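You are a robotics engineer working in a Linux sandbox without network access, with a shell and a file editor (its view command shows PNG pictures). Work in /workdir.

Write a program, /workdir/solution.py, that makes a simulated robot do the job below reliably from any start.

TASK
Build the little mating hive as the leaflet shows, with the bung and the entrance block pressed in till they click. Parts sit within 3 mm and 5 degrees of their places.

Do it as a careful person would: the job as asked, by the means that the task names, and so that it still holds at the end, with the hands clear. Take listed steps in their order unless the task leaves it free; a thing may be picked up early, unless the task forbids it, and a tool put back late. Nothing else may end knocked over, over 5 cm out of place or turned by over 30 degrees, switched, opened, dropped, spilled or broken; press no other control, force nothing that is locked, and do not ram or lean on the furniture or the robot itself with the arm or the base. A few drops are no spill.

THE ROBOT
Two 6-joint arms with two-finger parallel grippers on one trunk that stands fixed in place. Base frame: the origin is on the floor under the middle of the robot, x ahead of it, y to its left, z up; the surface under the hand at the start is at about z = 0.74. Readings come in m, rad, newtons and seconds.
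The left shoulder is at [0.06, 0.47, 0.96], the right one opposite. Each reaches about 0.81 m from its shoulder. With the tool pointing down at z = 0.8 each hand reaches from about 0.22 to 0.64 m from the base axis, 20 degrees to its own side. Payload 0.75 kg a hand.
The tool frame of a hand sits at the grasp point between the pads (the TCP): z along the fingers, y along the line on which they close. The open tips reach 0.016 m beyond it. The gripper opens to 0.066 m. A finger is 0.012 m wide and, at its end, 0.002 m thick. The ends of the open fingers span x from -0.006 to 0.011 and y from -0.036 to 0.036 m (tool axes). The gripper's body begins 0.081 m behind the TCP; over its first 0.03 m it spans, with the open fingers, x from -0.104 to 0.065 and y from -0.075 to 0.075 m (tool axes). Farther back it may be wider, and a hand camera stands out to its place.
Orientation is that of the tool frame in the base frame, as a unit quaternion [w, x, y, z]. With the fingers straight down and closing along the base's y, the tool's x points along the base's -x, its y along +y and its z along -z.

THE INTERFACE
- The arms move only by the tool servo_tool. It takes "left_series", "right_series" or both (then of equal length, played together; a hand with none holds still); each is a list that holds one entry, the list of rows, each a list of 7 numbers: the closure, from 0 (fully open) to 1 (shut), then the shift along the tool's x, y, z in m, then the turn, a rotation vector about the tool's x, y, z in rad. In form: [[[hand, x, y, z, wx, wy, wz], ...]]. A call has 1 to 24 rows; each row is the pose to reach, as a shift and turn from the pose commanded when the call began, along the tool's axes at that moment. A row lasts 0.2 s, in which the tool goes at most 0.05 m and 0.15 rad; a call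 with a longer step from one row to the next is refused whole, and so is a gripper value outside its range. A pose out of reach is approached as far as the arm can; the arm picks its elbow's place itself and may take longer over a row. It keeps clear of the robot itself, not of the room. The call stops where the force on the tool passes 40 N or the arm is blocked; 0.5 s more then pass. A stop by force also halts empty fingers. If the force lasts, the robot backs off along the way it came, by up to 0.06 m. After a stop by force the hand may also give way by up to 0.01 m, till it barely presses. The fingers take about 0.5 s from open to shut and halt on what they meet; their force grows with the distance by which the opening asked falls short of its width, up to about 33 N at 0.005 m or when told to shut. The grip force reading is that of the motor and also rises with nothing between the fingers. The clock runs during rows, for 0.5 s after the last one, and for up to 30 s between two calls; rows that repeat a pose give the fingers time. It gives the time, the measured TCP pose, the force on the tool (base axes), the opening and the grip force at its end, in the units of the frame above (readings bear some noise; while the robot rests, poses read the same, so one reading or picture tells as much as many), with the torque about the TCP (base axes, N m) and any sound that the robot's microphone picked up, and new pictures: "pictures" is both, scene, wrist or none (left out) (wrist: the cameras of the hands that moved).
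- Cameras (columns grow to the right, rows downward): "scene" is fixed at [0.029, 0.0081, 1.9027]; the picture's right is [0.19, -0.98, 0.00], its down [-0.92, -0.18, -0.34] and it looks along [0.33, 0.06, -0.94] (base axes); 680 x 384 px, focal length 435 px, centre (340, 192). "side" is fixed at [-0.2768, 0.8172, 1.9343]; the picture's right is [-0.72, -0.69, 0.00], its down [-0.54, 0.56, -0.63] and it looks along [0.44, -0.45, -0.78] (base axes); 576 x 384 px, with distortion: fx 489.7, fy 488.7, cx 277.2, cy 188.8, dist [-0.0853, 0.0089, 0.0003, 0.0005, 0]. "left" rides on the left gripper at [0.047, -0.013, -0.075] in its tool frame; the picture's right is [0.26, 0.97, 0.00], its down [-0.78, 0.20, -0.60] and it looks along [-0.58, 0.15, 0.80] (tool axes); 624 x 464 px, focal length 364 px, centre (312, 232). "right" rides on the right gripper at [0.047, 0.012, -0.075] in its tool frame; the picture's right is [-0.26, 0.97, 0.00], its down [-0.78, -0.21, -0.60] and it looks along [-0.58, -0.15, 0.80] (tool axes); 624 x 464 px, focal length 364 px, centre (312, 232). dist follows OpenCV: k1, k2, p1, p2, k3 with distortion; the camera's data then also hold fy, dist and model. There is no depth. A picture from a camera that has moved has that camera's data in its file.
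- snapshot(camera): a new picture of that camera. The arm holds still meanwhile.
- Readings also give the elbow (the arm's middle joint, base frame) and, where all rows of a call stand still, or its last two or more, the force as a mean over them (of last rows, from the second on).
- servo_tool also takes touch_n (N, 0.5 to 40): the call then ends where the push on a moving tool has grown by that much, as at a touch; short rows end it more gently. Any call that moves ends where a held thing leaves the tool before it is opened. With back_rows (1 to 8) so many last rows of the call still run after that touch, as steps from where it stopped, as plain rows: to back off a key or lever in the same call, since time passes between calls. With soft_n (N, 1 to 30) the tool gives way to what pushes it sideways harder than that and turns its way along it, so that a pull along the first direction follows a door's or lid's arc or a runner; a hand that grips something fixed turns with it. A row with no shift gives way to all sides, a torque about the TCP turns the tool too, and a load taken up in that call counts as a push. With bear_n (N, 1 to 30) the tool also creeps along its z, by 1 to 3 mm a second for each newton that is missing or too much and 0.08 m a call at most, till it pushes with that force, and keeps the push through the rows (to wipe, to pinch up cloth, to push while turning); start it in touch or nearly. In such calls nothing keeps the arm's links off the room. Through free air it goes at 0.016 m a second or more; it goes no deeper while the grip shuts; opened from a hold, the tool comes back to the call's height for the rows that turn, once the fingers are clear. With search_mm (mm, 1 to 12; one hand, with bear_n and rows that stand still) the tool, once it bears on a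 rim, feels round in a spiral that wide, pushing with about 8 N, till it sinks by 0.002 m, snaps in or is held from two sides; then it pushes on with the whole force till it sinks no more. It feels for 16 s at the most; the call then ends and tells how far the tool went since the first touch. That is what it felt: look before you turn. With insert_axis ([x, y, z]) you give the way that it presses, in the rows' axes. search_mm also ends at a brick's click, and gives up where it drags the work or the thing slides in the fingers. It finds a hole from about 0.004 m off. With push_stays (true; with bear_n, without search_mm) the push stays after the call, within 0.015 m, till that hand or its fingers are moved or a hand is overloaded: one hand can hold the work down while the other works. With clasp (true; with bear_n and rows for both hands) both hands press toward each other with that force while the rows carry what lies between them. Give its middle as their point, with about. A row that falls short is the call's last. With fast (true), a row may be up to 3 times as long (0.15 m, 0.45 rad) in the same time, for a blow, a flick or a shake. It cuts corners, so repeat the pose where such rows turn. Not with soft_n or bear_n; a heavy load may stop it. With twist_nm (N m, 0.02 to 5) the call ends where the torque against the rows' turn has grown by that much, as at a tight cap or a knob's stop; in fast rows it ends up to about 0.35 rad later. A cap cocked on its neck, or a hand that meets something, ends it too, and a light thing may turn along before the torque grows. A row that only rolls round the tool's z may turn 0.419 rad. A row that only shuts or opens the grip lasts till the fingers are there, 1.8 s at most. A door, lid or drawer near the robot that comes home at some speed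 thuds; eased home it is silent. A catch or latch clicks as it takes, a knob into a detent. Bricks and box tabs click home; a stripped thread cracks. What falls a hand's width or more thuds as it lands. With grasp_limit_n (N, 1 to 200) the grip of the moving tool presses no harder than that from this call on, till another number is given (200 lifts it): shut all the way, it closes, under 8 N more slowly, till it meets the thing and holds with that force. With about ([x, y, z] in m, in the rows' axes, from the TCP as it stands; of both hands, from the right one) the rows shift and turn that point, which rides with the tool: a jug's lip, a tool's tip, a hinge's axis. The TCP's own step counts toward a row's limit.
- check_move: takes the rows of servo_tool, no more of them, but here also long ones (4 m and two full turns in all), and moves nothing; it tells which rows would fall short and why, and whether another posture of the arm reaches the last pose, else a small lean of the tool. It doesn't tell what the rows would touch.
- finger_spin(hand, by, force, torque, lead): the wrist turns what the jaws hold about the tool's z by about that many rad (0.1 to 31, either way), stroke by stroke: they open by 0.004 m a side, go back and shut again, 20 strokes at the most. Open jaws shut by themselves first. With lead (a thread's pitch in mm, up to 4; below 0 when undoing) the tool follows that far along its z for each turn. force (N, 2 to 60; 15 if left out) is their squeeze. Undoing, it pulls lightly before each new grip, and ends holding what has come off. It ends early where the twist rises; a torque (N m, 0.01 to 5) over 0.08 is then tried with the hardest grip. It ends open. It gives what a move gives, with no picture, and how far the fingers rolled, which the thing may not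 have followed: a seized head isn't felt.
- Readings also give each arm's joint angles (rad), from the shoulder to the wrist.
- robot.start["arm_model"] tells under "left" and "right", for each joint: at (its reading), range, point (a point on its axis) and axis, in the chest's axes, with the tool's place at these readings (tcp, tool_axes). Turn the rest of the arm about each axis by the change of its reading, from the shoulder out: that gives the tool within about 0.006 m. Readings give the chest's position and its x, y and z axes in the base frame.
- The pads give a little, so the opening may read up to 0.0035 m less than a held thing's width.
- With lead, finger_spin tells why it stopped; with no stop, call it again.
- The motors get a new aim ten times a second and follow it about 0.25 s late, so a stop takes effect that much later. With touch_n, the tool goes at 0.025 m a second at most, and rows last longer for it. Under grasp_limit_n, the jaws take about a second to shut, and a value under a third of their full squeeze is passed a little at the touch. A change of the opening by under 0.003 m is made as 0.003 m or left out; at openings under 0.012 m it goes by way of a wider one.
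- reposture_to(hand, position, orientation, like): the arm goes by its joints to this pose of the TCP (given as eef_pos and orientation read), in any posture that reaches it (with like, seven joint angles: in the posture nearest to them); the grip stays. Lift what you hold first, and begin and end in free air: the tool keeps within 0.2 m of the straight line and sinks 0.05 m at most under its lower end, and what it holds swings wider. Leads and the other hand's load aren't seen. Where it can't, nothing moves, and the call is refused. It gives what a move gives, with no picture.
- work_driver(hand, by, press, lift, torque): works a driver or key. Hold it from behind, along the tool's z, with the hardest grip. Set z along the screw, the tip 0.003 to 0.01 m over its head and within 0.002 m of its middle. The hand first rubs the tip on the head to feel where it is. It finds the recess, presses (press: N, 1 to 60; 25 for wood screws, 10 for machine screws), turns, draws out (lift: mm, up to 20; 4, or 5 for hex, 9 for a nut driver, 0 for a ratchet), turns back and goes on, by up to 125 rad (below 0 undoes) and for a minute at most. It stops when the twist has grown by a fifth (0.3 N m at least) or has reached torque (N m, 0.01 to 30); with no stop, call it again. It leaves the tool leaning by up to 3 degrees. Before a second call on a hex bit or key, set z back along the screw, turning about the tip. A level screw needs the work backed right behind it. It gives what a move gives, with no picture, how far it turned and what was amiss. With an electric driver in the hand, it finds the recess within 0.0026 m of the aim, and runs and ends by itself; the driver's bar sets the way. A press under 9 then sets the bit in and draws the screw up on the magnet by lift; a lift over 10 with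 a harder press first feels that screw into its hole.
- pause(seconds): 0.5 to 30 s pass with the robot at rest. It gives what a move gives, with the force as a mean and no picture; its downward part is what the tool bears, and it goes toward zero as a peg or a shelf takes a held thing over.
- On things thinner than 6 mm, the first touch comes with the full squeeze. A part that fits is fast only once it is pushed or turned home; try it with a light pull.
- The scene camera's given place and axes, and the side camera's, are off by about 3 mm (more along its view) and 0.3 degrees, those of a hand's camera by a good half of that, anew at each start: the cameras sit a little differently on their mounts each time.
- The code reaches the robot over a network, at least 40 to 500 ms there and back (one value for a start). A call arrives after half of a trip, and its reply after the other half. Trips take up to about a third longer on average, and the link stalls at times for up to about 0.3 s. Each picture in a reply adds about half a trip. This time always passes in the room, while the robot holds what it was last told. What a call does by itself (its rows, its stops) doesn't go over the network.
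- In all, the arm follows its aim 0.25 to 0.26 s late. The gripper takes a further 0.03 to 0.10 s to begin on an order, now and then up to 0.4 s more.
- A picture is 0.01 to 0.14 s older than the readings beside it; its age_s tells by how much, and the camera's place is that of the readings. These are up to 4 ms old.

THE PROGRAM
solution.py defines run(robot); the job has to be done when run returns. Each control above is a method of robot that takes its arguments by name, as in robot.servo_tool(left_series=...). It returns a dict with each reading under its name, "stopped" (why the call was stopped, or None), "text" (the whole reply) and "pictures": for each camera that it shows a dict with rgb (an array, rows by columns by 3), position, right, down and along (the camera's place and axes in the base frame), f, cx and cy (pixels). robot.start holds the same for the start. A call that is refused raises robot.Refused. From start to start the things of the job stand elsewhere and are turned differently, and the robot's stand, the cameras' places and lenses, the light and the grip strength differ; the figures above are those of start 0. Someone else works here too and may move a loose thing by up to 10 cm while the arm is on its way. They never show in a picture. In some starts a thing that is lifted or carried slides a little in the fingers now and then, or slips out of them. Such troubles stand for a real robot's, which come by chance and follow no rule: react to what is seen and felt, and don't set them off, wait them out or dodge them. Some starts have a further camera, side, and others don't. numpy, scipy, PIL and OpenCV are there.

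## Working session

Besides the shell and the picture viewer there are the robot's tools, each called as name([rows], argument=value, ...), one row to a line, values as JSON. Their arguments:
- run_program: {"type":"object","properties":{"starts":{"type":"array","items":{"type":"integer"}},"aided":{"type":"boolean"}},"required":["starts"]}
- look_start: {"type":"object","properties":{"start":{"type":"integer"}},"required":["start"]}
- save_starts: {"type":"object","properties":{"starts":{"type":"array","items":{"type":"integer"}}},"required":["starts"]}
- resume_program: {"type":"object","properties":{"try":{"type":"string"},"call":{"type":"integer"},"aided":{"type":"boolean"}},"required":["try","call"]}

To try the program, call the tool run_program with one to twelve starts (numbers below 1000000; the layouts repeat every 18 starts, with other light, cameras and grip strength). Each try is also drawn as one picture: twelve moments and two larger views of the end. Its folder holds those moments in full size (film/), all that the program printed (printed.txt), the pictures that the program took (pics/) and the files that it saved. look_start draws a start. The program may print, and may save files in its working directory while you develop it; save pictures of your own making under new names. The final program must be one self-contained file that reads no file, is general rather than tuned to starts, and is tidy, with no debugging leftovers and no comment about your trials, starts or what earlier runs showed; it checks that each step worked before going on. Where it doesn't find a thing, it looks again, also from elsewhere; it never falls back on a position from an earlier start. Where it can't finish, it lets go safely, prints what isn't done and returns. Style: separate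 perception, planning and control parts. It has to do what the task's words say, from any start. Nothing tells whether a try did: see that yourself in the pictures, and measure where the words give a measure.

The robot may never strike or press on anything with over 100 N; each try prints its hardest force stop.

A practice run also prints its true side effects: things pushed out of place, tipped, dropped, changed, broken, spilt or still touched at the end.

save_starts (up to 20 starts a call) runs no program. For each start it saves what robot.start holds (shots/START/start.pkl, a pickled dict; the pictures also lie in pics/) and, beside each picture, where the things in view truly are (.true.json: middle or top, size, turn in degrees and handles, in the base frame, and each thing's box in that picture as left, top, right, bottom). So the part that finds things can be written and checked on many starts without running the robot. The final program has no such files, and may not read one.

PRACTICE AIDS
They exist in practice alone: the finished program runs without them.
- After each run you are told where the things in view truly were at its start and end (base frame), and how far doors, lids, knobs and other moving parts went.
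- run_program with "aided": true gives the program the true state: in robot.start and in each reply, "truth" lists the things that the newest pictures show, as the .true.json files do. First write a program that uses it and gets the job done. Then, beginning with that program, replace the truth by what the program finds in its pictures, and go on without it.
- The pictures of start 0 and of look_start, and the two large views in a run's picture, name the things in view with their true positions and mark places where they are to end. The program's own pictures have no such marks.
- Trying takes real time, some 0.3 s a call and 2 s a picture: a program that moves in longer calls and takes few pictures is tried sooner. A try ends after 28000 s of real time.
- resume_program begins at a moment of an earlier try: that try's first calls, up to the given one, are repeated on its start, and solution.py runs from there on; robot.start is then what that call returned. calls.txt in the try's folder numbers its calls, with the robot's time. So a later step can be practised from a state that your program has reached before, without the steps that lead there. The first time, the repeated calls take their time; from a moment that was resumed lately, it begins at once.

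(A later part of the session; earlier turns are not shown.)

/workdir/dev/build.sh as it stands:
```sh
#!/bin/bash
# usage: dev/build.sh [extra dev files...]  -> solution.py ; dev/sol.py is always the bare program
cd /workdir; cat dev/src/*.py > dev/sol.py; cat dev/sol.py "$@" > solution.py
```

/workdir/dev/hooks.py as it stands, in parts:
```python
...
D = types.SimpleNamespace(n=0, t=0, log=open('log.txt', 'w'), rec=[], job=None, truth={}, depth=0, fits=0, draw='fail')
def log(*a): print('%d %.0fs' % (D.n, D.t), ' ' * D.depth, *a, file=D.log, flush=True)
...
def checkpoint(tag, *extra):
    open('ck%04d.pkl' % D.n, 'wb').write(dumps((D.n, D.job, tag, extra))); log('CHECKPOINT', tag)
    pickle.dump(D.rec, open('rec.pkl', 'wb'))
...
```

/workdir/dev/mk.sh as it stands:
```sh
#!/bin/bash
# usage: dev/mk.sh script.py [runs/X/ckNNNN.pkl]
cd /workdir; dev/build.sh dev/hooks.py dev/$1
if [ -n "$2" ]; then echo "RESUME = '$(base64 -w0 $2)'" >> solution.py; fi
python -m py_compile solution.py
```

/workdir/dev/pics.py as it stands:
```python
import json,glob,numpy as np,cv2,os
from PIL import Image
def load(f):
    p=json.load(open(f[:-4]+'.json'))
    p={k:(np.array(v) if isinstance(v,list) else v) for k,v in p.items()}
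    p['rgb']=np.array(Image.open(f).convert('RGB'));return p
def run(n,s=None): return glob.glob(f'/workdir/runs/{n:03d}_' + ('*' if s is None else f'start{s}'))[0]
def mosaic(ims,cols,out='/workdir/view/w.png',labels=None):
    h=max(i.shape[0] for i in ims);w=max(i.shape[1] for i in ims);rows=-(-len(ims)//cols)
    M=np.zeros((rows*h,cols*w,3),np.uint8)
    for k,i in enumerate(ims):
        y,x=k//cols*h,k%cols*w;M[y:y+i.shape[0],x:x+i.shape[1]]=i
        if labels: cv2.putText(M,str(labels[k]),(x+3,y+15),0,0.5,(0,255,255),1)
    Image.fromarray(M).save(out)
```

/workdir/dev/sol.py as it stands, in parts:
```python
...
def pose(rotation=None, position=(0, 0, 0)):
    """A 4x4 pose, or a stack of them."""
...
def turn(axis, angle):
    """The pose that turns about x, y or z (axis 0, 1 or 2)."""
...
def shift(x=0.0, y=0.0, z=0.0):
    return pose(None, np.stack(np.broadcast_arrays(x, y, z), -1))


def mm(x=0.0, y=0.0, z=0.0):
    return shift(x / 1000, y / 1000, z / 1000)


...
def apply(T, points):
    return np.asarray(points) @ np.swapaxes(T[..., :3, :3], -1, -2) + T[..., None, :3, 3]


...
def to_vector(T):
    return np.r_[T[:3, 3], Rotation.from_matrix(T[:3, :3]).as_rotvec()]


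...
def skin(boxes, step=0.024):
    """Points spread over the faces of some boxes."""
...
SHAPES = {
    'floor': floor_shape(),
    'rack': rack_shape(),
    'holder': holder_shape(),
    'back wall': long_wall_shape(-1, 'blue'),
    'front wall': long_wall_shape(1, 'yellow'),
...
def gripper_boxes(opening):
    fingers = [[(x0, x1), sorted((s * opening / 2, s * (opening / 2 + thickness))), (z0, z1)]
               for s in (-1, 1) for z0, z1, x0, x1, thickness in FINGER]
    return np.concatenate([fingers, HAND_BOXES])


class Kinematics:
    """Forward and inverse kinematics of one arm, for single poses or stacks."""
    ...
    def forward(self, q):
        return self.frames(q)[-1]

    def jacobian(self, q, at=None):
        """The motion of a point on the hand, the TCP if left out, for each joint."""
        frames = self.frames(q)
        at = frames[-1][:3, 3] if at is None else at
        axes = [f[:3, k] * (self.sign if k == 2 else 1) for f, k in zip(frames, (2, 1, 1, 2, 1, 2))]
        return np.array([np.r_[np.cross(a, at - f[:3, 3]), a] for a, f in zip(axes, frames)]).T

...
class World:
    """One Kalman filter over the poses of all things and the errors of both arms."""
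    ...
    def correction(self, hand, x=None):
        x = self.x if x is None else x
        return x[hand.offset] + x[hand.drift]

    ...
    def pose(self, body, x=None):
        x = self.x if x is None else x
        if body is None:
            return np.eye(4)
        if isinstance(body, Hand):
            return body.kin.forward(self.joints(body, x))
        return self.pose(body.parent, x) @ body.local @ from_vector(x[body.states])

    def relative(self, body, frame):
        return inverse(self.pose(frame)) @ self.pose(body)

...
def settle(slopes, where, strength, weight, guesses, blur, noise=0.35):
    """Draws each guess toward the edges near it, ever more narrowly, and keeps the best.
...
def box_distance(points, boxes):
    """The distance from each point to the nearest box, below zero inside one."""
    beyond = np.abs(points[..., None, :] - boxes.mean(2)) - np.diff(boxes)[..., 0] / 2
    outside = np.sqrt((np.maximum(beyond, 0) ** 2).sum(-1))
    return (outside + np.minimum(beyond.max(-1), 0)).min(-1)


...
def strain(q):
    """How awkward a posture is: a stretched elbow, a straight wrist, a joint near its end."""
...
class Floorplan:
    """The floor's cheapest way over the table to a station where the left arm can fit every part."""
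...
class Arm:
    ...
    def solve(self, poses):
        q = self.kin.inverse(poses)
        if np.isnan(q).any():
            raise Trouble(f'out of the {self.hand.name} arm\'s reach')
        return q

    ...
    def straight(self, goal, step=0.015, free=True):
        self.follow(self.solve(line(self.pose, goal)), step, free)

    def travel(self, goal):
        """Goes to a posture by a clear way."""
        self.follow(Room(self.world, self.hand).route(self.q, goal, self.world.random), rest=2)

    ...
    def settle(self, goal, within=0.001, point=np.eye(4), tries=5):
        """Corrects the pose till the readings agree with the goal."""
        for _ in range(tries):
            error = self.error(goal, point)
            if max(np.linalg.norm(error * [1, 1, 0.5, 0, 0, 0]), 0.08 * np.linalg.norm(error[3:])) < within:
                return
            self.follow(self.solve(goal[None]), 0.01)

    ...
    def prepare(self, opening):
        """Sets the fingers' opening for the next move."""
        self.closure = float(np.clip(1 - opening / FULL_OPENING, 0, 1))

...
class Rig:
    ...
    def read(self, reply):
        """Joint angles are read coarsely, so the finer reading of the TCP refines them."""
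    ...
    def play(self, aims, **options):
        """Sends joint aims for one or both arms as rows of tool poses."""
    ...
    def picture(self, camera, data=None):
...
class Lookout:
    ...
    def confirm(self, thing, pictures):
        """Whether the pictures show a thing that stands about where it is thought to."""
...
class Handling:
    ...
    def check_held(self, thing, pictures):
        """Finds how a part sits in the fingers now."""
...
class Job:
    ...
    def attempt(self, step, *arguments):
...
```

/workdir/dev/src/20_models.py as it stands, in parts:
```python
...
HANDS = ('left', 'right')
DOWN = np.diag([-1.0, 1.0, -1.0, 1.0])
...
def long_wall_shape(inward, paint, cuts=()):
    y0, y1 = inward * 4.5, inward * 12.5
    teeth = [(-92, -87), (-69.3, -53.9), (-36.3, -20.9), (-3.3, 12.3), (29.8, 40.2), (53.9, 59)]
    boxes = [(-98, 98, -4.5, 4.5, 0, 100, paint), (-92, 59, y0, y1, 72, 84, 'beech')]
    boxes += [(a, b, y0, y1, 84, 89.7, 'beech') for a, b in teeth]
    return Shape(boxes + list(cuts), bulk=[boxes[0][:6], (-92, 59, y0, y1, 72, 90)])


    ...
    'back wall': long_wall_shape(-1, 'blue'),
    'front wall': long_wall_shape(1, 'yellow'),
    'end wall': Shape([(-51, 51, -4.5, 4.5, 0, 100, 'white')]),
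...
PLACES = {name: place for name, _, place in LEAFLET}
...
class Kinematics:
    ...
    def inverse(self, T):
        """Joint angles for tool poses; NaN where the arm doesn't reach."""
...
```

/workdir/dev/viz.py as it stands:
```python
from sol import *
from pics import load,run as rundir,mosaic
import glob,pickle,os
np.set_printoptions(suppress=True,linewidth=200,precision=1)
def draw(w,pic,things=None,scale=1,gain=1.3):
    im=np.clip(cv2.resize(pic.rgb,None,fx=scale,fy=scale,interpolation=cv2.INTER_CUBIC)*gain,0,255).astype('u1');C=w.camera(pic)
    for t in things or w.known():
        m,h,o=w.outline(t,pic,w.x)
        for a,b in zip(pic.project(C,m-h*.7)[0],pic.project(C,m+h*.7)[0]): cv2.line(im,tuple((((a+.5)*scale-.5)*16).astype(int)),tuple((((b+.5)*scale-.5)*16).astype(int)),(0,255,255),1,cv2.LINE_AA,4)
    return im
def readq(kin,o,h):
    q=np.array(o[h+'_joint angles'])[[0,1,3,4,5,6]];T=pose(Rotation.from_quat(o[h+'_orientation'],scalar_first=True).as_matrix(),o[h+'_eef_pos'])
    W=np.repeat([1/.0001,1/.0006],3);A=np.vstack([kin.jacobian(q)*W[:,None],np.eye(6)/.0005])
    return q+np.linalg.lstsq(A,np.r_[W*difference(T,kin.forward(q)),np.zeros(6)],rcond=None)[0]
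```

```bash
cd /workdir; ls shots/12/pics; python - <<'E'
import json
for t in json.load(open('shots/12/pics/000_scene.true.json')):
    print({k:v for k,v in t.items() if k!='box'})
E
cat dev/an5.py; cat dev/ov.py; cat dev/plan_test.py; cat dev/s3.py; tail -30 runs/013_start1/log.txt
```

```text
000_left.json
000_left.png
000_left.true.json
000_right.json
000_right.png
000_right.true.json
000_scene.json
000_scene.png
000_scene.true.json
000_side.json
000_side.png
000_side.true.json
from viz import *
import sys,zlib,io
def loads(f):
    import sol
    u = pickle.Unpickler(io.BytesIO(zlib.decompress(open(f,'rb').read()))); u.persistent_load = lambda k: None if k == 'robot' else SHAPES[k]; return u.load()
if __name__=='__main__':
    r=rundir(int(sys.argv[1]),sys.argv[2]); rec=pickle.load(open(r+'/rec.pkl','rb'))
    a,b=int(sys.argv[3]),int(sys.argv[4])
    for c in rec:
        if a<=c['n']<=b:
            for h in c['moved'] or ['left']:
                k=Kinematics(h)
                e=difference(k.forward(c[h+'_aim']),k.forward(c[h+'_q']))*1e3 if h+'_aim' in c else None
                print(c['n'],h[0],'%.1f'%c['time'],np.array(c[h+'_eef_pos'])*1e3,'F',np.array(c[h+'_ft_force']),'w %.1f %.0f'%(c[h+'_width']*1e3,c[h+'_finger_force']),'aim-q',None if e is None else ((c[h+'_aim']-c[h+'_q'])*1e3).round().astype(int),c.get(h+'_side',np.zeros(1)).astype(int),c['opts'] or '',c['stopped'] or '')
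from pics import *
import sys
# usage: ov.py RUN START cols n1 n2 ...   (overlays o*.jpg; prefix r for the raw picture)
r=run(int(sys.argv[1]),sys.argv[2]);ims=[];lab=[]
calls=[l.split() for l in open(r+'/calls.txt')]
def raw(n):
    snaps=[int(c[0]) for c in calls if 'snapshot' in c]
    fs=[f for f in sorted(glob.glob(r+'/pics/*.png'),key=lambda f:int(os.path.basename(f).split('_')[0])) if not os.path.basename(f).startswith('000')]
    return fs[len(fs)-len(snaps)+snaps.index(n)] if len(fs)>=len(snaps) else fs[snaps.index(n)-len(snaps)]
if __name__=='__main__':
    for a in sys.argv[4:]:
        f=raw(int(a[1:])) if a[0]=='r' else r+'/o%04d.jpg'%int(a)
        if not os.path.exists(f): f=raw(int(a))
        ims.append(np.array(Image.open(f).convert('RGB')));lab.append(a)
    mosaic(ims,int(sys.argv[3]),labels=lab)
import sys,time;sys.path.insert(0,'/workdir/dev')
from lay import *
import sol
def mk(s):
    T=true_poses(truth(s));w=World();st=pickle.load(open(f'/workdir/shots/{s}/start.pkl','rb'))
    class R: start=st
    rig=Rig(R,w)
    for h in w.hands.values():h.q=PARKED.copy()
    for k,v in T.items():w.put(w[k],None,v,LYING)
    for m,(par,at) in SLOTS.items():w.put(w[m],w[par],at,LYING)
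    P=np.concatenate([apply(w.pose(t),footprint(t.shape.bulk)) for t in w.lying()])
    p=Picture(load(sorted(glob.glob(rundir(10,s)+'/pics/*scene.png'))[-1]) if s<9 else st['pictures']['scene']);w.front_edge,w.left_edge=Survey(p,p.given).table_edges(P[:,0].min(),P[:,1].max());print('[%.2f %.2f > %.2f %.2f]'%(P[:,0].min(),P[:,1].max(),w.front_edge,w.left_edge),end=' ')
    x,y=T['floor'][:2,3];w.keep_out=[np.array([(x+.175,1.2),(y-.25,y+.25),(0,1.15)])]
    return w
def topview(w,extra=(),S=.45):
    im=np.full((int(620*S),int(1200*S),3),255,'u1');px=lambda p:(int((750-p[1]*1e3)*S),int((780-p[0]*1e3)*S))
    for t,at,c in [(t,w.pose(t),(0,0,0)) for t in w.known()]+list(extra):
        for b in t.shape.bulk: cv2.polylines(im,[np.array([px(p) for p in apply(at,[(b[0,i],b[1,j],0) for i,j in((0,0),(0,1),(1,1),(1,0))])])],True,c,1)
    return im
def plan_pick(w,h,t,c):
    p,T=picking_costs(w,h,t);k=(p+c).argmin();return (p+c)[k],k,T[k]
if __name__=='__main__':
  ims=[];F=None
  for s in map(int,sys.argv[1:] or range(18)):
    t0=time.time();w=mk(s);ex=[(t,w.pose(t),(255,170,170)) for t in w.lying()];L,Rr=w.hands['left'],w.hands['right'];log=[]
    if F is None:F=Floorplan(w)
    F.world=w;F.movable={'crown': 0.9, 'feeder': 0.3, 'block': 0.3, 'bung': 0.3}
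    try:
      for it in range(12):
        way,gain=F.plan()
        for n in list(F.movable):
            t=w[n]
            if needs_parking(w,t,way):
                try: h,g,tool,at=plan_parking(w,t,way);t.local=at;log.append(h.name[0]+':'+n)
                except Trouble: del F.movable[n];log.append('fix:'+n)
                break
        else:
            if gain<.4:break
            g,ps=plan_stroke(w,way);w['floor'].local=ps[-1];log.append('drag%d'%len(ps));ex.append((w['floor'],ps[-1],(150,150,255)))
      fl=w.pose(w['floor']);log.append('st %.2f %.2f %.0f w%.1f c%.1f |'%(*fl[:2,3],np.degrees(yaw_of(fl)),F.work_cost(fl),F.crowding(fl)[1]))
      for n,k,pl in LEAFLET:
        t=w[n];fit=fitting_costs(L.kin,t,fl)
        if k in('excluder','frame','roof'):
            C,Ps=meeting_costs(w,t,slice(None));c,i,tool=plan_pick(w,Rr,t,C.min((1,2))+GRIPS[k].costs*(.5 if k=='roof' else 0));j=C[i].min(1).argmin();g=GRIPS[k].tools[j]
            ln=lambda g:'%.0f/%.0f'%(np.degrees(np.arccos(-g[2,2])),1e3*np.abs((g@PAD)[:2,3]).max())
            if n in('roof',) or c>2:log.append('%s %.1f R%s L%s'%(n[:2],c,ln(tool),ln(g)))
        else:
            c,j,tool=plan_pick(w,L,t,fit);j=j or 0;tool=GRIPS[k].tools[0] if tool is None else tool;tl=np.degrees(to_vector(inverse(GRIPS[k].tools[j])@tool)[3]);c>1.2 and log.append('%s %.1f%s'%(n[:2],c,' t%.0f'%tl if abs(tl)>1 else ''))
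        w.put(t,w['floor'],pl,LYING)
    except (Trouble,IndexError) as e: log.append(repr(e))
    print(s,*log,'%.0fs'%(time.time()-t0));ims.append(topview(w,ex))
  mosaic(ims,3)
def script(job, tag):
    w=job.world; a=job.left; F=lambda: w.pose(job.floor)
    a.prepare(FULL_OPENING)
    b=w['block']; c=fitting_costs(a.kin,b,F())
    for k,v in enumerate(c): log(k,'%.2f'%v,GRIPS['block'].tools[k][:3,2],GRIPS['block'].tools[k][:3,0]) if v<9 else 0
    c=c+9*(GRIPS['block'].tools[:,1,0]>0)
    T=F()@PLACES['block']@mm(0,-14,14)@GRIPS['block'].tools[c.argmin()]
    try:
        a.travel(a.solve(T)); job.lookout.confirm(job.floor,[job.rig.picture('left')]); checkpoint('slot')
    except Trouble as e: log(e)
    for lean,dx in((5,5),(0,18)):
        opts=[F()@mm(0,-70,25)@turn(0,np.radians(-8))@turn(2,f)@DOWN@mm(dx)@turn(1,np.radians(lean))@shift(z=-.016) for f in (0,np.pi)]
        T=min(opts,key=lambda T:strain(a.kin.inverse(T)))
        log('dummy z', apply(inverse(F())@T,[(-.107,0,-.093),(.05,0,-.075)])*1e3)
        a.prepare(0.045)
        a.travel(a.solve(T@shift(z=-.11)))
        job.lookout.confirm(job.floor,[job.rig.picture('left')])
        a.straight(T@shift(z=-.02),0.01)
        for d in range(-12,24,3):
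            a.straight(T@shift(z=d/1000),0.004,False)
            r=D.rec[-1]; tip=(w.relative(a.hand,job.floor)@shift(z=.016))[:3,3]
            log(d,tip*1e3,r['left_ft_force'],r['left_wrist_torque'])
            if r['left_ft_force'][2]>16: break
        job.lookout.confirm(job.floor,[job.rig.picture('right')])
        a.straight(T@shift(z=-.11))
171 283s   fit right wall [170, 171] 0.99 chi 1/8 0.99x66
171 283s   held moved [-0.1  0.   0.2  0.7 -0.3 -0.1] w 7.8
171 283s   offset [ -0.6  -0.2 116.3  -2.5   4.2  -0.3] +- [0.2, 0.17, 0.17, 1.45, 2.05, 2.55]
172 288s   let_go left right wall floor
177 291s   fit right wall [176, 177] 0.95 chi 2/16 0.99x43 0.93x228 0.99x67 1.00x21
177 291s  CHECKPOINT front wall
177 291s  build front wall
177 291s   locate left front wall
179 296s    fit front wall [179] 0.92 chi 11/8 0.92x56 0.92x183
179 296s   pick left front wall
181 300s    fit front wall [181] 0.98 chi 12/9 0.97x95 1.00x169
183 302s    close err [ 0.5 -0.9 -1.8 -0.7 -0.1  0.4] lean 0 q [   0   59  146    0  109 -146]
184 304s    width 16.2
187 307s    fit front wall [187] 0.97 chi 0/6 0.97x49
187 307s    held moved [ 0.1  0.  -0.1 -5.5  7.6 -3.2] w 16.2
191 315s   fit floor [190, 191] 0.94 chi 7/19 0.91x252 0.97x131 1.00x20 1.00x14
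191 315s   fit front wall [190, 191] 0.90 chi 6/10 0.90x106
191 315s   held moved [-0.1 -0.  -0.  -2.5 -8.4  3.5] w 16.2
191 315s   offset [  1.    2.7 161.1  17.2  -0.7  -2.6] +- [0.08, 0.12, 0.1, 1.22, 1.3, 1.31]
194 317s   fit floor [193, 194] 0.94 chi 1/18 0.91x238 0.97x135 0.99x20 0.95x14
194 317s   fit front wall [193, 194] 0.92 chi 4/10 0.92x135
194 317s   held moved [ 0.  -0.  -0.   0.  -0.   0.1] w 16.2
194 317s   offset [ -0.5   0.3 131.3   0.6   1.2  -3.9] +- [0.07, 0.09, 0.09, 0.95, 0.98, 0.98]
203 325s   fit floor [202, 203] 0.94 chi 2/17 0.91x227 0.98x139 1.00x20 0.97x14
203 325s   fit front wall [202, 203] 0.94 chi 2/10 0.94x137
203 325s   held moved [-0.  -0.  -0.1 -2.2 -1.9 -0.2] w 16.2
203 325s   offset [  0.9  -0.3 116.7   3.9  -1.5  -0.3] +- [0.1, 0.1, 0.1, 1.08, 1.18, 1.14]
204 330s   let_go left front wall floor
209 335s   fit front wall [208, 209] 0.95 chi 8/24 0.99x183 0.90x230 0.98x88 1.00x20 0.99x23
209 335s  CHECKPOINT blockTraceback (most recent call last):
  File "<stdin>", line 3, in <module>
AttributeError: 'str' object has no attribute 'items'
```

```bash
cd /workdir; python - <<'E'
import json
d=json.load(open('shots/12/pics/000_scene.true.json'))
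print(d.keys() if isinstance(d,dict) else 0)
for k,v in d.items():
    if isinstance(v,list):
        for t in v: print({a:b for a,b in t.items() if a!='box'} if isinstance(t,dict) else t)
    else: print(k,v)
E
cat runs/013_start1/calls.txt | tail -5; ls runs/013_start1 | grep -v '^o0' | head -40
```

```text
dict_keys(['time_s', 'things'])
time_s 0.0
{'name': 'hive floor', 'centre': [0.487, 0.097, 0.81], 'size': [0.25, 0.186, 0.14], 'yaw': -76.0, 'tilt': 0, 'foot_top_z': [0.74, 0.88]}
{'name': 'blue back wall', 'centre': [0.491, 0.47, 0.798], 'size': [0.196, 0.017, 0.1], 'yaw': -89.0, 'tilt': 0, 'foot_top_z': [0.748, 0.848]}
{'name': 'white end wall', 'centre': [0.382, 0.536, 0.798], 'size': [0.102, 0.009, 0.1], 'yaw': -89.0, 'tilt': 0, 'foot_top_z': [0.748, 0.848]}
{'name': 'white end wall', 'centre': [0.384, 0.4, 0.798], 'size': [0.102, 0.009, 0.1], 'yaw': -89.0, 'tilt': 0, 'foot_top_z': [0.748, 0.848]}
{'name': 'yellow front wall', 'centre': [0.443, 0.469, 0.798], 'size': [0.196, 0.1, 0.017], 'yaw': -89.0, 'tilt': 90, 'foot_top_z': [0.748, 0.848]}
{'name': 'green feeder', 'centre': [0.25, -0.048, 0.788], 'size': [0.04, 0.088, 0.096], 'yaw': -12.0, 'tilt': 0, 'foot_top_z': [0.74, 0.836]}
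{'name': 'white queen excluder', 'centre': [0.255, -0.327, 0.801], 'size': [0.012, 0.108, 0.097], 'yaw': -91.0, 'tilt': 0, 'foot_top_z': [0.753, 0.85]}
{'name': 'small comb frame', 'centre': [0.259, -0.139, 0.805], 'size': [0.016, 0.108, 0.09], 'yaw': -91.0, 'tilt': 0, 'foot_top_z': [0.76, 0.85]}
{'name': 'small comb frame', 'centre': [0.258, -0.186, 0.805], 'size': [0.016, 0.108, 0.09], 'yaw': -91.0, 'tilt': 0, 'foot_top_z': [0.76, 0.85]}
{'name': 'small comb frame', 'centre': [0.257, -0.233, 0.805], 'size': [0.016, 0.108, 0.09], 'yaw': -91.0, 'tilt': 0, 'foot_top_z': [0.76, 0.85]}
{'name': 'small comb frame', 'centre': [0.256, -0.28, 0.805], 'size': [0.016, 0.108, 0.09], 'yaw': -91.0, 'tilt': 0, 'foot_top_z': [0.76, 0.85]}
{'name': 'crown board', 'centre': [0.265, 0.419, 0.751], 'size': [0.222, 0.128, 0.022], 'yaw': -80.0, 'tilt': 0, 'foot_top_z': [0.74, 0.762]}
{'name': 'red hive roof', 'centre': [0.471, -0.211, 0.763], 'size': [0.257, 0.163, 0.046], 'yaw': -86.0, 'tilt': 0, 'foot_top_z': [0.74, 0.786]}
{'name': 'red entrance block', 'centre': [0.319, 0.246, 0.748], 'size': [0.048, 0.016, 0.025], 'yaw': -88.0, 'tilt': 90, 'foot_top_z': [0.74, 0.756]}
{'name': 'feed hole bung', 'centre': [0.313, 0.1, 0.751], 'size': [0.032, 0.031, 0.022], 'yaw': -97.0, 'tilt': 0, 'foot_top_z': [0.74, 0.761]}
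{'name': 'comb holder', 'centre': [0.257, -0.233, 0.788], 'size': [0.236, 0.116, 0.096], 'yaw': -91.0, 'tilt': 0, 'foot_top_z': [0.74, 0.836]}
205 331.4 s servo_tool
206 333.5 s servo_tool
207 335.0 s servo_tool
208 335.1 s snapshot
209 335.4 s snapshot
calls.txt
ck0005.pkl
ck0079.pkl
ck0110.pkl
ck0144.pkl
ck0177.pkl
ck0209.pkl
film
film.png
log.txt
pics
printed.txt
rec.pkl
solution.py
```

```bash
cd /workdir; python - <<'E'
import re
p='dev/src/20_models.py';s=open(p).read()
s=s.replace("long_wall_shape(1, 'yellow'),","long_wall_shape(1, 'yellow', [(-20, 20, -4.5, 4.5, 3.3, 13.3, None)]),")
open(p,'w').write(s)
E
cat > dev/s4.py <<'E'
def rd(h):
    r=D.rec[-1]; return np.array(r[h+'_ft_force'])
def script(job, tag):
    w=job.world; L,R=job.left,job.right; F=lambda: w.pose(job.floor); b=w['block']
    hive=lambda v: F()[:3,:3].T@v
    place=lambda: F()@shift(x=w.relative(w['front wall'],job.floor)[0,3])@PLACES['block']
    tool=lambda out,up=0,x=0: place()@mm(x,-out,up)@w.relative(L.hand,b)
    def look(cams=('left',)):
        pics=[job.rig.picture(c) for c in cams]
        job.lookout.confirm(job.floor,pics); job.handling.check_held(b,pics)
        log('block at',to_vector(inverse(place())@w.pose(b))*1e3,'wall',to_vector(inverse(PLACES['front wall'])@w.relative(w['front wall'],job.floor))*1e3)
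    if tag=='block':
        job.attempt(job.fetch,b); checkpoint('held'); tag='held'
    if tag=='held':
        opts=[mm(0,65.5,16)@turn(2,np.radians(h))@turn(0,np.radians(-l))@turn(2,np.radians(r))@DOWN@mm(-3,0,-18) for h in (-20,0,20) for l in (40,50) for r in (90,270)]
        cost=[strain(R.kin.inverse(F()@T)) for T in opts]; log(np.array(cost))
        T=opts[np.argmin(cost)]; D.brace=T
        R.prepare(0); R.travel(R.solve(F()@T@shift(z=-.05)))
        job.lookout.confirm(job.floor,[job.rig.picture('right')])
        R.straight(F()@T@shift(z=-.015),0.01); R.settle(F()@T@shift(z=-.012),0.001,tries=2)
        job.lookout.confirm(job.floor,[job.rig.picture('right')])
        R.straight(F()@T@shift(z=.002),0.004,False); log('right',hive(rd('right')),to_vector(inverse(T)@w.relative(R.hand,job.floor))*1e3,R.q*100)
        L.travel(L.solve(tool(40,30))); look(HANDS)
        L.straight(tool(16,4),0.008); look()
        point=w.relative(b,L.hand)
        for out in (14,12): L.settle(tool(out,1),0.0004,point,2)
        look(); checkpoint('near')
E
dev/mk.sh s4.py runs/013_start1/ck0209.pkl
```

```text
(no output)
```

resume_program(try="013_start1", call=209)

```text
start 1: the program ran to its end; ended at 367 s after 15 calls; force stops 0; side effects: nuc door is still touched; picture: runs/016_start1/film.png
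truly, at the start (base frame, m): hive floor middle [0.479, 0.13, 0.81], turned -115.0 degrees; blue back wall middle [0.591, 0.481, 0.798], turned -84.0 degrees; white end wall middle [0.476, 0.537, 0.798], turned -84.0 degrees; white end wall middle [0.491, 0.402, 0.798], turned -84.0 degrees; yellow front wall middle [0.543, 0.476, 0.798], turned -84.0 degrees; green feeder middle [0.29, 0.137, 0.788], turned -26.0 degrees; white queen excluder middle [0.252, -0.309, 0.801], turned -96.0 degrees; small comb frame middle [0.272, -0.122, 0.805], turned -96.0 degrees; small comb frame middle [0.267, -0.169, 0.805], turned -96.0 degrees; small comb frame middle [0.262, -0.216, 0.805], turned -96.0 degrees; small comb frame middle [0.257, -0.263, 0.805], turned -96.0 degrees; crown board middle [0.306, 0.462, 0.751], turned -74.0 degrees; red hive roof middle [0.494, -0.193, 0.763], turned 177.0 degrees; red entrance block middle [0.219, 0.242, 0.748], turned -69.0 degrees; feed hole bung middle [0.296, 0.255, 0.751], turned 28.0 degrees; comb holder middle [0.262, -0.216, 0.788], turned -96.0 degrees
truly, at the end (base frame, m): hive floor middle [0.385, 0.199, 0.81], turned -156.0 degrees; blue back wall middle [0.413, 0.135, 0.806], turned -156.0 degrees; white end wall middle [0.488, 0.229, 0.806], turned -66.0 degrees; white end wall middle [0.294, 0.143, 0.806], turned -66.0 degrees; yellow front wall middle [0.368, 0.237, 0.806], turned -156.0 degrees; green feeder middle [0.236, 0.04, 0.788], turned -1.0 degrees; white queen excluder middle [0.252, -0.309, 0.801], turned -96.0 degrees; small comb frame middle [0.272, -0.122, 0.805], turned -96.0 degrees; small comb frame middle [0.267, -0.169, 0.805], turned -96.0 degrees; small comb frame middle [0.262, -0.216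, 0.805], turned -96.0 degrees; small comb frame middle [0.257, -0.263, 0.805], turned -96.0 degrees; crown board middle [0.306, 0.462, 0.751], turned -74.0 degrees; red hive roof middle [0.494, -0.193, 0.763], turned 177.0 degrees; red entrance block middle [0.321, 0.64, 0.779], turned 178.0 degrees; feed hole bung middle [0.422, 0.659, 0.751], turned -176.0 degrees; board holder middle [0.537, 0.475, 0.751], turned -84.0 degrees
224 ^^^^^
  File "solution.py", line 1920, in script
    R.straight(F()@T@shift(z=-.015),0.01); R.settle(F()@T@shift(z=-.012),0.001,tries=2)
                                           ~~~~~~~~^^^^^^^^^^^^^^^^^^^^^^^^^^^^^^^^^^^^
  File "solution.py", line 1326, in settle
    self.follow(self.solve(goal[None]), 0.01)
                ~~~~~~~~~~^^^^^^^^^^^^
  File "solution.py", line 1270, in solve
    raise Trouble(f'out of the {self.hand.name} arm\'s reach')
sol.Trouble: out of the right arm's reach
```

```bash
cd /workdir; tail -22 runs/016_start1/log.txt | cut -c1-200; cat > /tmp/b.py <<'E'
import sys;sys.path.insert(0,'/workdir/dev')
from viz import *
hive=np.concatenate([SHAPES['floor'].bulk,[[(-.1,.1),(-.0643,.0643),(0,.115)]]])
body=skin(gripper_boxes(0.0)[np.r_[1:6,7:17]],0.012)
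B=[];meta=[]
for h in range(-60,61,15):
  for l in range(35,80,10):
    for r in (90,270,0,180):
      T=mm(0,66.5,17)@turn(2,np.radians(h))@turn(0,np.radians(-l))@turn(2,np.radians(r))@DOWN@mm(-3,0,-16)
      P=apply(T,body);g=min(box_distance(P,hive).min(),P[:,2].min()-.008)
      if g>0.0005:B.append(T);meta.append((h,l,r,round(g*1e3)))
print(len(B),meta)
B=np.array(B);k=Kinematics('right')
w=World()
F=Floorplan(w)
br=strain(k.inverse(F.poses[...,None,:,:]@B)).min(-1)
np.set_printoptions(linewidth=200,precision=1,suppress=True)
print(F.YS*100)
for iy,yaw in enumerate(np.degrees(F.YAWS)):
    t=F.work[...,iy]+br[...,iy];i=np.unravel_index(t.argmin(),t.shape)
    print('%4.0f work %.2f | total %.2f brace %.2f at %.2f %.2f  n<+1: %d'%(yaw,F.work[...,iy].min(),t.min(),br[i+(iy,)],F.XS[i[0]],F.YS[i[1]],(t<2.5).sum()))
E
python /tmp/b.py
```

```text
217 356s   close err [ 0.2 -0.3  0.1  3.3  1.7 -4. ] lean 32 q [-84  61 192  41 109  44]
218 357s   width 46.8
221 360s   fit block [221] 1.00 chi 1/6 1.00x41
221 360s   held moved [ 0.5 -0.  -0.7 -4.4 22.1  3. ] w 46.8
221 360s  CHECKPOINT held
221 360s  [inf inf inf inf inf inf inf inf inf inf inf inf]
223 365s  fit floor [223] 0.97 chi 1/3 1.00x11 1.00x8
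224 367s  Traceback (most recent call last):
  File "solution.py", line 1898, in run
    try: script(D.job, tag, *extra)
         ~~~~~~^^^^^^^^^^^^^^^^^^^^
  File "solution.py", line 1920, in script
    R.straight(F()@T@shift(z=-.015),0.01); R.settle(F()@T@shift(z=-.012),0.001,tries=2)
                                           ~~~~~~~~^^^^^^^^^^^^^^^^^^^^^^^^^^^^^^^^^^^^
  File "solution.py", line 1326, in settle
    self.follow(self.solve(goal[None]), 0.01)
                ~~~~~~~~~~^^^^^^^^^^^^
  File "solution.py", line 1270, in solve
    raise Trouble(f'out of the {self.hand.name} arm\'s reach')
sol.Trouble: out of the right arm's reach

224 367s  CHECKPOINT crash
10 [(-15, 45, 90, 1), (-15, 45, 180, 1), (0, 35, 0, 1), (0, 35, 180, 1), (0, 45, 90, 3), (0, 45, 270, 1), (0, 45, 0, 4), (0, 45, 180, 4), (15, 45, 90, 1), (15, 45, 0, 1)]
[-6. -4. -2.  0.  2.  4.  6.  8. 10. 12. 14. 16. 18. 20. 22. 24. 26. 28. 30. 32. 34. 36.]
-180 work 0.62 | total 0.62 brace 0.00 at 0.32 0.16  n<+1: 40
-165 work 0.64 | total 0.74 brace 0.06 at 0.36 0.18  n<+1: 36
-150 work 1.28 | total 2.80 brace 0.06 at 0.34 0.14  n<+1: 0
-135 work 2.15 | total 3.04 brace 0.04 at 0.32 0.08  n<+1: 0
-120 work 1.15 | total 2.90 brace 0.62 at 0.32 0.04  n<+1: 0
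-105 work 0.62 | total inf brace 0.41 at 0.32 -0.06  n<+1: 0
 -90 work 0.62 | total inf brace inf at 0.32 -0.06  n<+1: 0
 -75 work 0.65 | total inf brace inf at 0.32 -0.06  n<+1: 0
 -60 work 0.76 | total inf brace inf at 0.32 -0.06  n<+1: 0
 -45 work 0.87 | total inf brace inf at 0.32 -0.06  n<+1: 0
 -30 work 0.78 | total inf brace inf at 0.32 -0.06  n<+1: 0
 -15 work 0.67 | total inf brace inf at 0.32 -0.06  n<+1: 0
   0 work 0.72 | total inf brace inf at 0.32 -0.06  n<+1: 0
  15 work 1.02 | total inf brace inf at 0.32 -0.06  n<+1: 0
  30 work 1.53 | total inf brace inf at 0.32 -0.06  n<+1: 0
  45 work 1.90 | total inf brace 0.11 at 0.32 -0.06  n<+1: 0
  60 work 1.83 | total inf brace 0.00 at 0.32 -0.06  n<+1: 0
  75 work 1.36 | total inf brace 0.00 at 0.32 -0.06  n<+1: 0
  90 work 0.76 | total 1.86 brace 0.30 at 0.32 0.12  n<+1: 2
 105 work 0.66 | total 0.81 brace 0.09 at 0.32 0.16  n<+1: 12
 120 work 0.76 | total 0.85 brace 0.00 at 0.34 0.18  n<+1: 14
 135 work 0.87 | total 1.04 brace 0.00 at 0.32 0.16  n<+1: 13
 150 work 0.78 | total 0.92 brace 0.15 at 0.32 0.16  n<+1: 17
 165 work 0.64 | total 0.70 brace 0.04 at 0.34 0.18  n<+1: 27
```

```bash
cd /workdir; cat > dev/s4.py <<'E'
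KP=np.array([100,220,240,80,60,20.])
def rd(h):
    r=D.rec[-1]; return np.array(r[h+'_ft_force'])
def loaded(arm,q,force,point):
    tau=arm.kin.jacobian(q,(arm.kin.forward(q)@point)[:3,3])[:3].T@force
    give=tau/KP
    return q-arm.world.correction(arm.hand)+arm.lag[:,0]+give+np.clip(give,-arm.lag[:,1],arm.lag[:,1])
def script(job, tag,*extra):
    w=job.world; L,R=job.left,job.right; F=lambda: w.pose(job.floor); b=w['block']
    hive=lambda v: F()[:3,:3].T@v
    place=lambda: F()@shift(x=w.relative(w['front wall'],job.floor)[0,3])@PLACES['block']
    tool=lambda out,up=0,x=0: place()@mm(x,-out,up)@w.relative(L.hand,b)
    TIP=mm(3,0,16)
    def look(cams=('left',)):
        pics=[job.rig.picture(c) for c in cams]
        job.lookout.confirm(job.floor,pics); job.handling.check_held(b,pics)
        log('block at',to_vector(inverse(place())@w.pose(b))*1e3,'wall',to_vector(inverse(PLACES['front wall'])@w.relative(w['front wall'],job.floor))*1e3)
    def show(t):
        log(t,'L',to_vector(inverse(place())@w.pose(b))*1e3,'F',hive(rd('left')),'R',(w.relative(R.hand,job.floor)@TIP)[:3,3]*1e3,'F',hive(rd('right')))
    if tag=='block':
        job.attempt(job.fetch,b); checkpoint('held'); tag='held'
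    if tag=='held':
        opts=np.array([mm(0,59.8,115)@turn(2,np.radians(h))@turn(0,np.radians(-l))@turn(2,np.radians(r))@DOWN@inverse(TIP) for h in range(0,360,15) for l in (30,40,50,60) for r in (90,270)])
        cost=strain(R.kin.inverse(F()@opts))+0.2*np.arccos(-opts[:,2,2])**2; log(np.sort(cost)[:9]*100)
        T=opts[np.argmin(cost)]; log(T[:3,2]*100,T[:3,0]*100)
        R.prepare(0); R.travel(R.solve(F()@shift(z=.03)@T@shift(z=-.03)))
        job.lookout.confirm(job.floor,[job.rig.picture('right')])
        R.straight(F()@shift(z=.012)@T,0.01); R.settle(F()@shift(z=.008)@T,0.001,tries=2)
        job.lookout.confirm(job.floor,[job.rig.picture('right')])
        R.straight(F()@shift(z=-.001)@T,0.004,False); show('touch'); log(R.q*100)
        qR=R.q
        for n in (5,10,15,20):
            job.rig.play({R:[loaded(R,qR,np.array([0,0,-n]),TIP)]*3}); show(n)
        L.travel(L.solve(tool(40,30))); look(HANDS)
        L.straight(tool(16,4),0.008); look()
        point=w.relative(b,L.hand)
        for out in (14,12): L.settle(tool(out,1),0.0004,point,2)
        look(); checkpoint('near',qR); tag='near'; extra=(qR,)
    if tag=='near':
        qR,=extra
        L.straight(tool(4,0.3),0.003,False); show('tap'); look()
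        point=w.relative(b,L.hand)@mm(0,5,8)
        for n in range(3,31,3):
            job.rig.play({L:[loaded(L,L.solve(tool(0,0)),F()[:3,:3]@[0,n,0],point)]*3}); show(n)
            if n%6==0: look()
            if 'click' in job.rig.heard: break
        look()
E
dev/mk.sh s4.py runs/016_start1/ck0221.pkl
```

```text
(no output)
```

resume_program(try="016_start1", call=221)

```text
start 1: the program ran to its end; ended at 413 s after 40 calls; force stops 0; side effects: nuc front is still touched; nuc back is still touched; nuc door is still touched; picture: runs/017_start1/film.png
truly, at the start (base frame, m): hive floor middle [0.479, 0.13, 0.81], turned -115.0 degrees; blue back wall middle [0.591, 0.481, 0.798], turned -84.0 degrees; white end wall middle [0.476, 0.537, 0.798], turned -84.0 degrees; white end wall middle [0.491, 0.402, 0.798], turned -84.0 degrees; yellow front wall middle [0.543, 0.476, 0.798], turned -84.0 degrees; green feeder middle [0.29, 0.137, 0.788], turned -26.0 degrees; white queen excluder middle [0.252, -0.309, 0.801], turned -96.0 degrees; small comb frame middle [0.272, -0.122, 0.805], turned -96.0 degrees; small comb frame middle [0.267, -0.169, 0.805], turned -96.0 degrees; small comb frame middle [0.262, -0.216, 0.805], turned -96.0 degrees; small comb frame middle [0.257, -0.263, 0.805], turned -96.0 degrees; crown board middle [0.306, 0.462, 0.751], turned -74.0 degrees; red hive roof middle [0.494, -0.193, 0.763], turned 177.0 degrees; red entrance block middle [0.219, 0.242, 0.748], turned -69.0 degrees; feed hole bung middle [0.296, 0.255, 0.751], turned 28.0 degrees; comb holder middle [0.262, -0.216, 0.788], turned -96.0 degrees
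truly, at the end (base frame, m): hive floor middle [0.39, 0.185, 0.81], turned -154.0 degrees; blue back wall middle [0.421, 0.122, 0.806], turned -154.0 degrees; white end wall middle [0.492, 0.218, 0.806], turned -64.0 degrees; white end wall middle [0.301, 0.126, 0.806], turned -64.0 degrees; yellow front wall middle [0.373, 0.221, 0.815], turned -154.0 degrees; green feeder middle [0.236, 0.04, 0.788], turned -1.0 degrees; white queen excluder middle [0.252, -0.309, 0.801], turned -96.0 degrees; small comb frame middle [0.272, -0.122, 0.805], turned -96.0 degrees; small comb frame middle [0.267, -0.169, 0.805], turned -96.0 degrees; small comb frame middle [0.262, -0.216, 0.805], turned -96.0 degrees; small comb frame middle [0.257, -0.263, 0.805], turned -96.0 degrees; crown board middle [0.306, 0.462, 0.751], turned -74.0 degrees; red hive roof middle [0.494, -0.193, 0.763], turned 177.0 degrees; red entrance block middle [0.366, 0.232, 0.774], turned -156.0 degrees; feed hole bung middle [0.422, 0.659, 0.751], turned -176.0 degrees; board holder middle [0.537, 0.475, 0.751], turned -84.0 degrees
```

```bash
cd /workdir; cat runs/017_start1/log.txt | cut -c1-220
```

```text
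221 0s  [27.1 29.  29.5 29.7 33.6 40.3 47.5 53.6 56.3]
221 0s  [-43.3 -75.  -50. ] [-25.  -43.3  86.6]
223 364s  fit floor [223] 0.93 chi 10/10 0.94x69 1.00x11 1.00x4 0.91x101
227 368s  fit floor [227] 0.92 chi 2/8 0.98x45 0.86x19 0.90x91
228 370s  touch L [-119.9 -377.1   17.9   20.5   -2.3 -448.2] F [-5.5 -2.3 -7.4] R [ -2.1  58.3 120.7] F [6.8 4.1 6.1]
228 370s  [ 88.5  89.7 114.7 135.6  51.3 150.4]
229 371s  5 L [-119.7 -377.2   18.1   19.6   -2.1 -450.3] F [-5.7 -1.8 -8.2] R [ -2.1  58.2 120.7] F [-14.6  -8.    9.8]
230 373s  10 L [-119.8 -377.2   18.2   19.5   -1.8 -450.3] F [-5.2 -2.5 -6.9] R [ -1.5  58.5 120.8] F [-0.6 -1.5 18. ]
231 374s  15 L [-119.8 -377.2   18.5   20.4   -2.4 -448.9] F [-3.9 -2.6 -7.5] R [ -1.8  59.1 120.6] F [-5.8 -0.8 21.4]
232 375s  20 L [-119.8 -377.2   18.7   20.    -1.9 -448.9] F [-4.9 -2.8 -6.5] R [ -1.7  58.9 120.5] F [-9.4 -2.9 27. ]
236 382s  fit floor [235, 236] 0.91 chi 15/15 0.93x154 0.83x16 0.91x139
236 382s  fit block [235, 236] 0.95 chi 0/6 0.95x41
236 382s  held moved [0.  0.  0.  1.6 1.2 1.3] w 46.8
236 382s  block at [ -2.6 -40.6  32.2  -6.5   9.7   1. ] wall [ 0.7 -0.5  0.8 -0.5 -0.2 -1.6]
238 386s  fit floor [238] 0.92 chi 3/7 0.91x27 0.92x67
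238 386s  fit block [238] 0.96 chi 2/6 0.96x41
238 386s  held moved [-0.   0.1  0.1  3.1 -1.   1.5] w 46.8
238 386s  block at [  1.8 -18.1   0.2 -10.9   1.6   3.5] wall [ 0.8 -0.5  0.8 -0.9 -0.3 -1.5]
243 390s  fit floor [243] 0.92 chi 1/4 1.00x12 0.90x55
243 390s  fit block [243] 1.00 chi 1/6 1.00x41
243 390s  held moved [-0.   0.   0.   2.4  1.4  1.2] w 46.8
243 390s  block at [  0.6 -12.4   2.    2.7  -2.2  -2.3] wall [ 0.8 -0.5  0.8 -0.9 -0.3 -1.5]
243 390s  CHECKPOINT near
244 392s  tap L [ 0.6 -6.5 -1.1 -2.7 -0.7  3.5] F [  8.3 -18.7  12.8] R [ -0.5  57.9 120.4] F [-2.7 -1.  27.6]
245 392s  FAIL floor [245] 0.16 chi 12/4 0.13x13 0.96x25
245 392s  FAIL floor [245] 0.36 chi 1/5 0.35x12 0.99x24
245 392s  fit block [245] 1.00 chi 0/4 1.00x27
245 392s  held moved [-0.   0.   0.1  0.1  1.5 -0. ] w 46.8
245 392s  block at [ 0.5 -6.5 -1.2 -1.2 -0.5  3.7] wall [ 0.8 -0.5  0.8 -0.9 -0.3 -1.5]
246 395s  3 L [ 0.  -5.5 -1.3 -6.   4.   0.1] F [  3.3 -24.7   7.4] R [ -0.5  57.9 120.2] F [-3.1  0.1 27.5]
247 397s  6 L [0.4 1.3 1.1 2.8 4.2 1.2] F [  2.  -15.8   0.9] R [ -0.5  57.8 120.2] F [-2.6 -1.2 28.1]
248 397s  fit floor [248] 0.93 chi 6/2 0.99x13
248 397s  FAIL block [248] 0.39 chi 1/1 0.39x11
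248 397s  fit block [248] 0.94 chi 0/2 1.00x11
248 397s  held moved [-0.2 -0.  -0.2 -1.3  0.5  2.1] w 46.8
248 397s  block at [ 0.8 -0.2  0.5  0.2  3.4 -0.3] wall [ 0.8 -0.5  0.8 -0.9 -0.3 -1.5]
249 398s  9 L [ 0.9  0.3  0.7  1.1  1.4 -0.3] F [  5.3 -20.5  -1.5] R [ -0.5  57.8 120.3] F [-3.5  0.  28.2]
250 400s  12 L [ 2.4  4.8  2.8 13.3 -0.9 -4. ] F [  3.5 -17.4   0.4] R [ -0.6  57.9 120.3] F [-2.5 -0.2 27.7]
251 400s  FAIL floor [251] 0.35 chi 1/3 0.35x36
251 400s  FAIL floor [251] 0.69 chi 0/3 0.69x34
251 400s  fit block [251] 0.94 chi 0/2 1.00x11
251 400s  held moved [-0.  0. -0. -0.  0.  0.] w 46.8
251 400s  block at [ 2.4  4.8  2.8 13.4 -0.8 -4. ] wall [ 0.8 -0.5  0.8 -0.9 -0.3 -1.5]
252 402s  15 L [ 2.9  7.4  4.1 17.8 -2.6 -7.2] F [  2.1 -19.1  -3.9] R [  0.2  57.3 118.6] F [-2.3 -0.8 27.3]
253 404s  18 L [ 2.7  9.2  4.7 22.7  0.7 -7.3] F [ -1.7 -19.7  -2.4] R [ -0.3  58.5 118.5] F [-1.   0.9 27.2]
254 404s  FAIL floor [254] 0.08 chi 0/3 0.08x35
254 404s  FAIL floor [254] 0.67 chi 1/3 0.67x35
254 404s  fit block [254] 0.94 chi 1/2 1.00x11
254 404s  held moved [-0.  -0.  -0.   0.6  0.1 -0.9] w 46.8
254 404s  block at [ 2.7  9.1  4.7 22.7  0.7 -6.2] wall [ 0.8 -0.5  0.8 -0.9 -0.3 -1.5]
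255 406s  21 L [ 2.8  9.8  5.2 24.   0.6 -8.8] F [  0.2 -23.4  -7.3] R [ -0.8  59.2 118.5] F [ 0.2  1.9 28.8]
256 408s  24 L [  3.3  10.9   5.6  22.3  -2.  -13.5] F [  1.6 -25.7  -8.1] R [ -1.1  59.8 118.4] F [ 1.6  3.6 28.4]
257 408s  FAIL floor [257] 0.10 chi 2/3 0.10x34
257 408s  FAIL floor [257] 0.68 chi 2/3 0.68x35
257 408s  FAIL block [257] 0.63 chi 1/2 0.66x11
257 408s  fit block [257] 0.94 chi 0/2 1.00x11
257 408s  held moved [-0.1  0.  -0.1  4.4  1.1 -6.8] w 46.8
257 408s  block at [ 3.2 10.8  5.7 23.3 -1.8 -5.2] wall [ 0.8 -0.5  0.8 -0.9 -0.3 -1.5]
258 411s  27 L [ 3.4 13.1  7.1 30.6 -8.7  0.5] F [  1.2 -26.3  -8.2] R [ -2.3  62.1 118.6] F [ 2.5  6.  28.9]
259 412s  30 L [  3.8  14.3   7.8  34.5 -13.1   1.9] F [  1.1 -29.2 -10.4] R [ -2.9  63.2 118.4] F [ 3.8  6.9 30.6]
260 412s  FAIL floor [260] 0.08 chi 1/3 0.08x24
260 412s  fit floor [260] 0.77 chi 2/4 0.77x37
260 412s  fit block [260] 0.94 chi 1/2 1.00x11
260 412s  held moved [-0.  -0.  -0.   1.   0.3 -1.6] w 46.8
260 412s  block at [  3.3   2.9   7.9  35.3 -13.2  -2.8] wall [ 0.8 -0.5  0.8 -0.9 -0.3 -1.5]
261 412s  fit floor [261] 0.77 chi 0/4 0.77x43
261 412s  fit block [261] 0.94 chi 0/2 1.00x11
261 412s  held moved [ 0.1 -0.  -0.1  0.4 -0.4 -0.5] w 46.8
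261 412s  block at [  3.3   2.9   8.2  35.4 -13.1  -1.5] wall [ 0.8 -0.5  0.8 -0.9 -0.3 -1.5]
```

```bash
cd /workdir/dev; python ov.py 17 1 3 r238 r243 r245 r248 r251 r257 r260 r261 r235; python an5.py 17 1 243 260 | cut -c1-200; cat ../runs/017_start1/calls.txt | tail -20
```

```text
244 l 392.4 [355.6 264.8 772. ] F [-15.2  13.7  12.8] w 46.8 33 aim-q [  7  29 -17  36  -5 -34] [ 1  1 -1 -1 -1  1]  
246 l 395.3 [356.3 264.  772.1] F [-13.1  21.2   7.4] w 46.8 34 aim-q [ 18   9 -24  45   9 -29] [ 1  1 -1 -1 -1  1]  
247 l 396.6 [358.7 257.8 774.3] F [-8.3 13.6  0.9] w 46.8 34 aim-q [ 10   4 -19  47  15 -45] [ 1  1 -1 -1 -1  1]  
249 l 398.3 [358.9 257.3 774.5] F [-13.2  16.6  -1.5] w 46.8 33 aim-q [ 18   0 -25  56  18 -50] [ 1  1 -1 -1 -1  1]  
250 l 399.6 [359.2 252.8 776.5] F [-10.3  14.5   0.4] w 46.8 33 aim-q [ 17  -4 -24  43  16 -42] [ 1  1 -1 -1 -1  1]  
252 l 402.4 [359.8 250.3 777.7] F [-9.7 16.6 -3.9] w 46.8 32 aim-q [ 19  -7 -23  52  18 -52] [ 1  1 -1 -1 -1  1]  
253 l 403.7 [360.7 248.9 778.3] F [-6.5 18.7 -2.4] w 46.8 33 aim-q [ 22 -12 -26  38  24 -38] [ 1  1 -1 -1 -1  1]  
255 l 406.4 [360.8 248.3 778.7] F [-9.8 21.3 -7.3] w 46.8 33 aim-q [ 27 -15 -29  43  28 -41] [ 1  1 -1 -1 -1  1]  
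256 l 407.6 [360.9 247.1 779.1] F [-12.   22.8  -8.1] w 46.8 33 aim-q [ 30 -19 -28  69  32 -63] [ 1  1 -1 -1 -1  1]  
258 l 410.6 [361.7 245.1 780.3] F [-11.8  23.5  -8.2] w 46.8 33 aim-q [ 33 -22 -32  51  33 -62] [ 1  1 -1 -1 -1  1]  
259 l 411.9 [361.8 243.9 781. ] F [-12.9  26.2 -10.4] w 46.8 33 aim-q [ 39 -26 -34  53  34 -67] [ 1  1 -1 -1 -1  1]  
242 390.5 s servo_tool
243 390.6 s snapshot
244 392.4 s servo_tool
245 392.6 s snapshot
246 395.3 s servo_tool
247 396.6 s servo_tool
248 396.7 s snapshot
249 398.3 s servo_tool
250 399.6 s servo_tool
251 399.8 s snapshot
252 402.4 s servo_tool
253 403.7 s servo_tool
254 403.9 s snapshot
255 406.4 s servo_tool
256 407.6 s servo_tool
257 407.8 s snapshot
258 410.6 s servo_tool
259 411.9 s servo_tool
260 412.0 s snapshot
261 412.6 s snapshot
```

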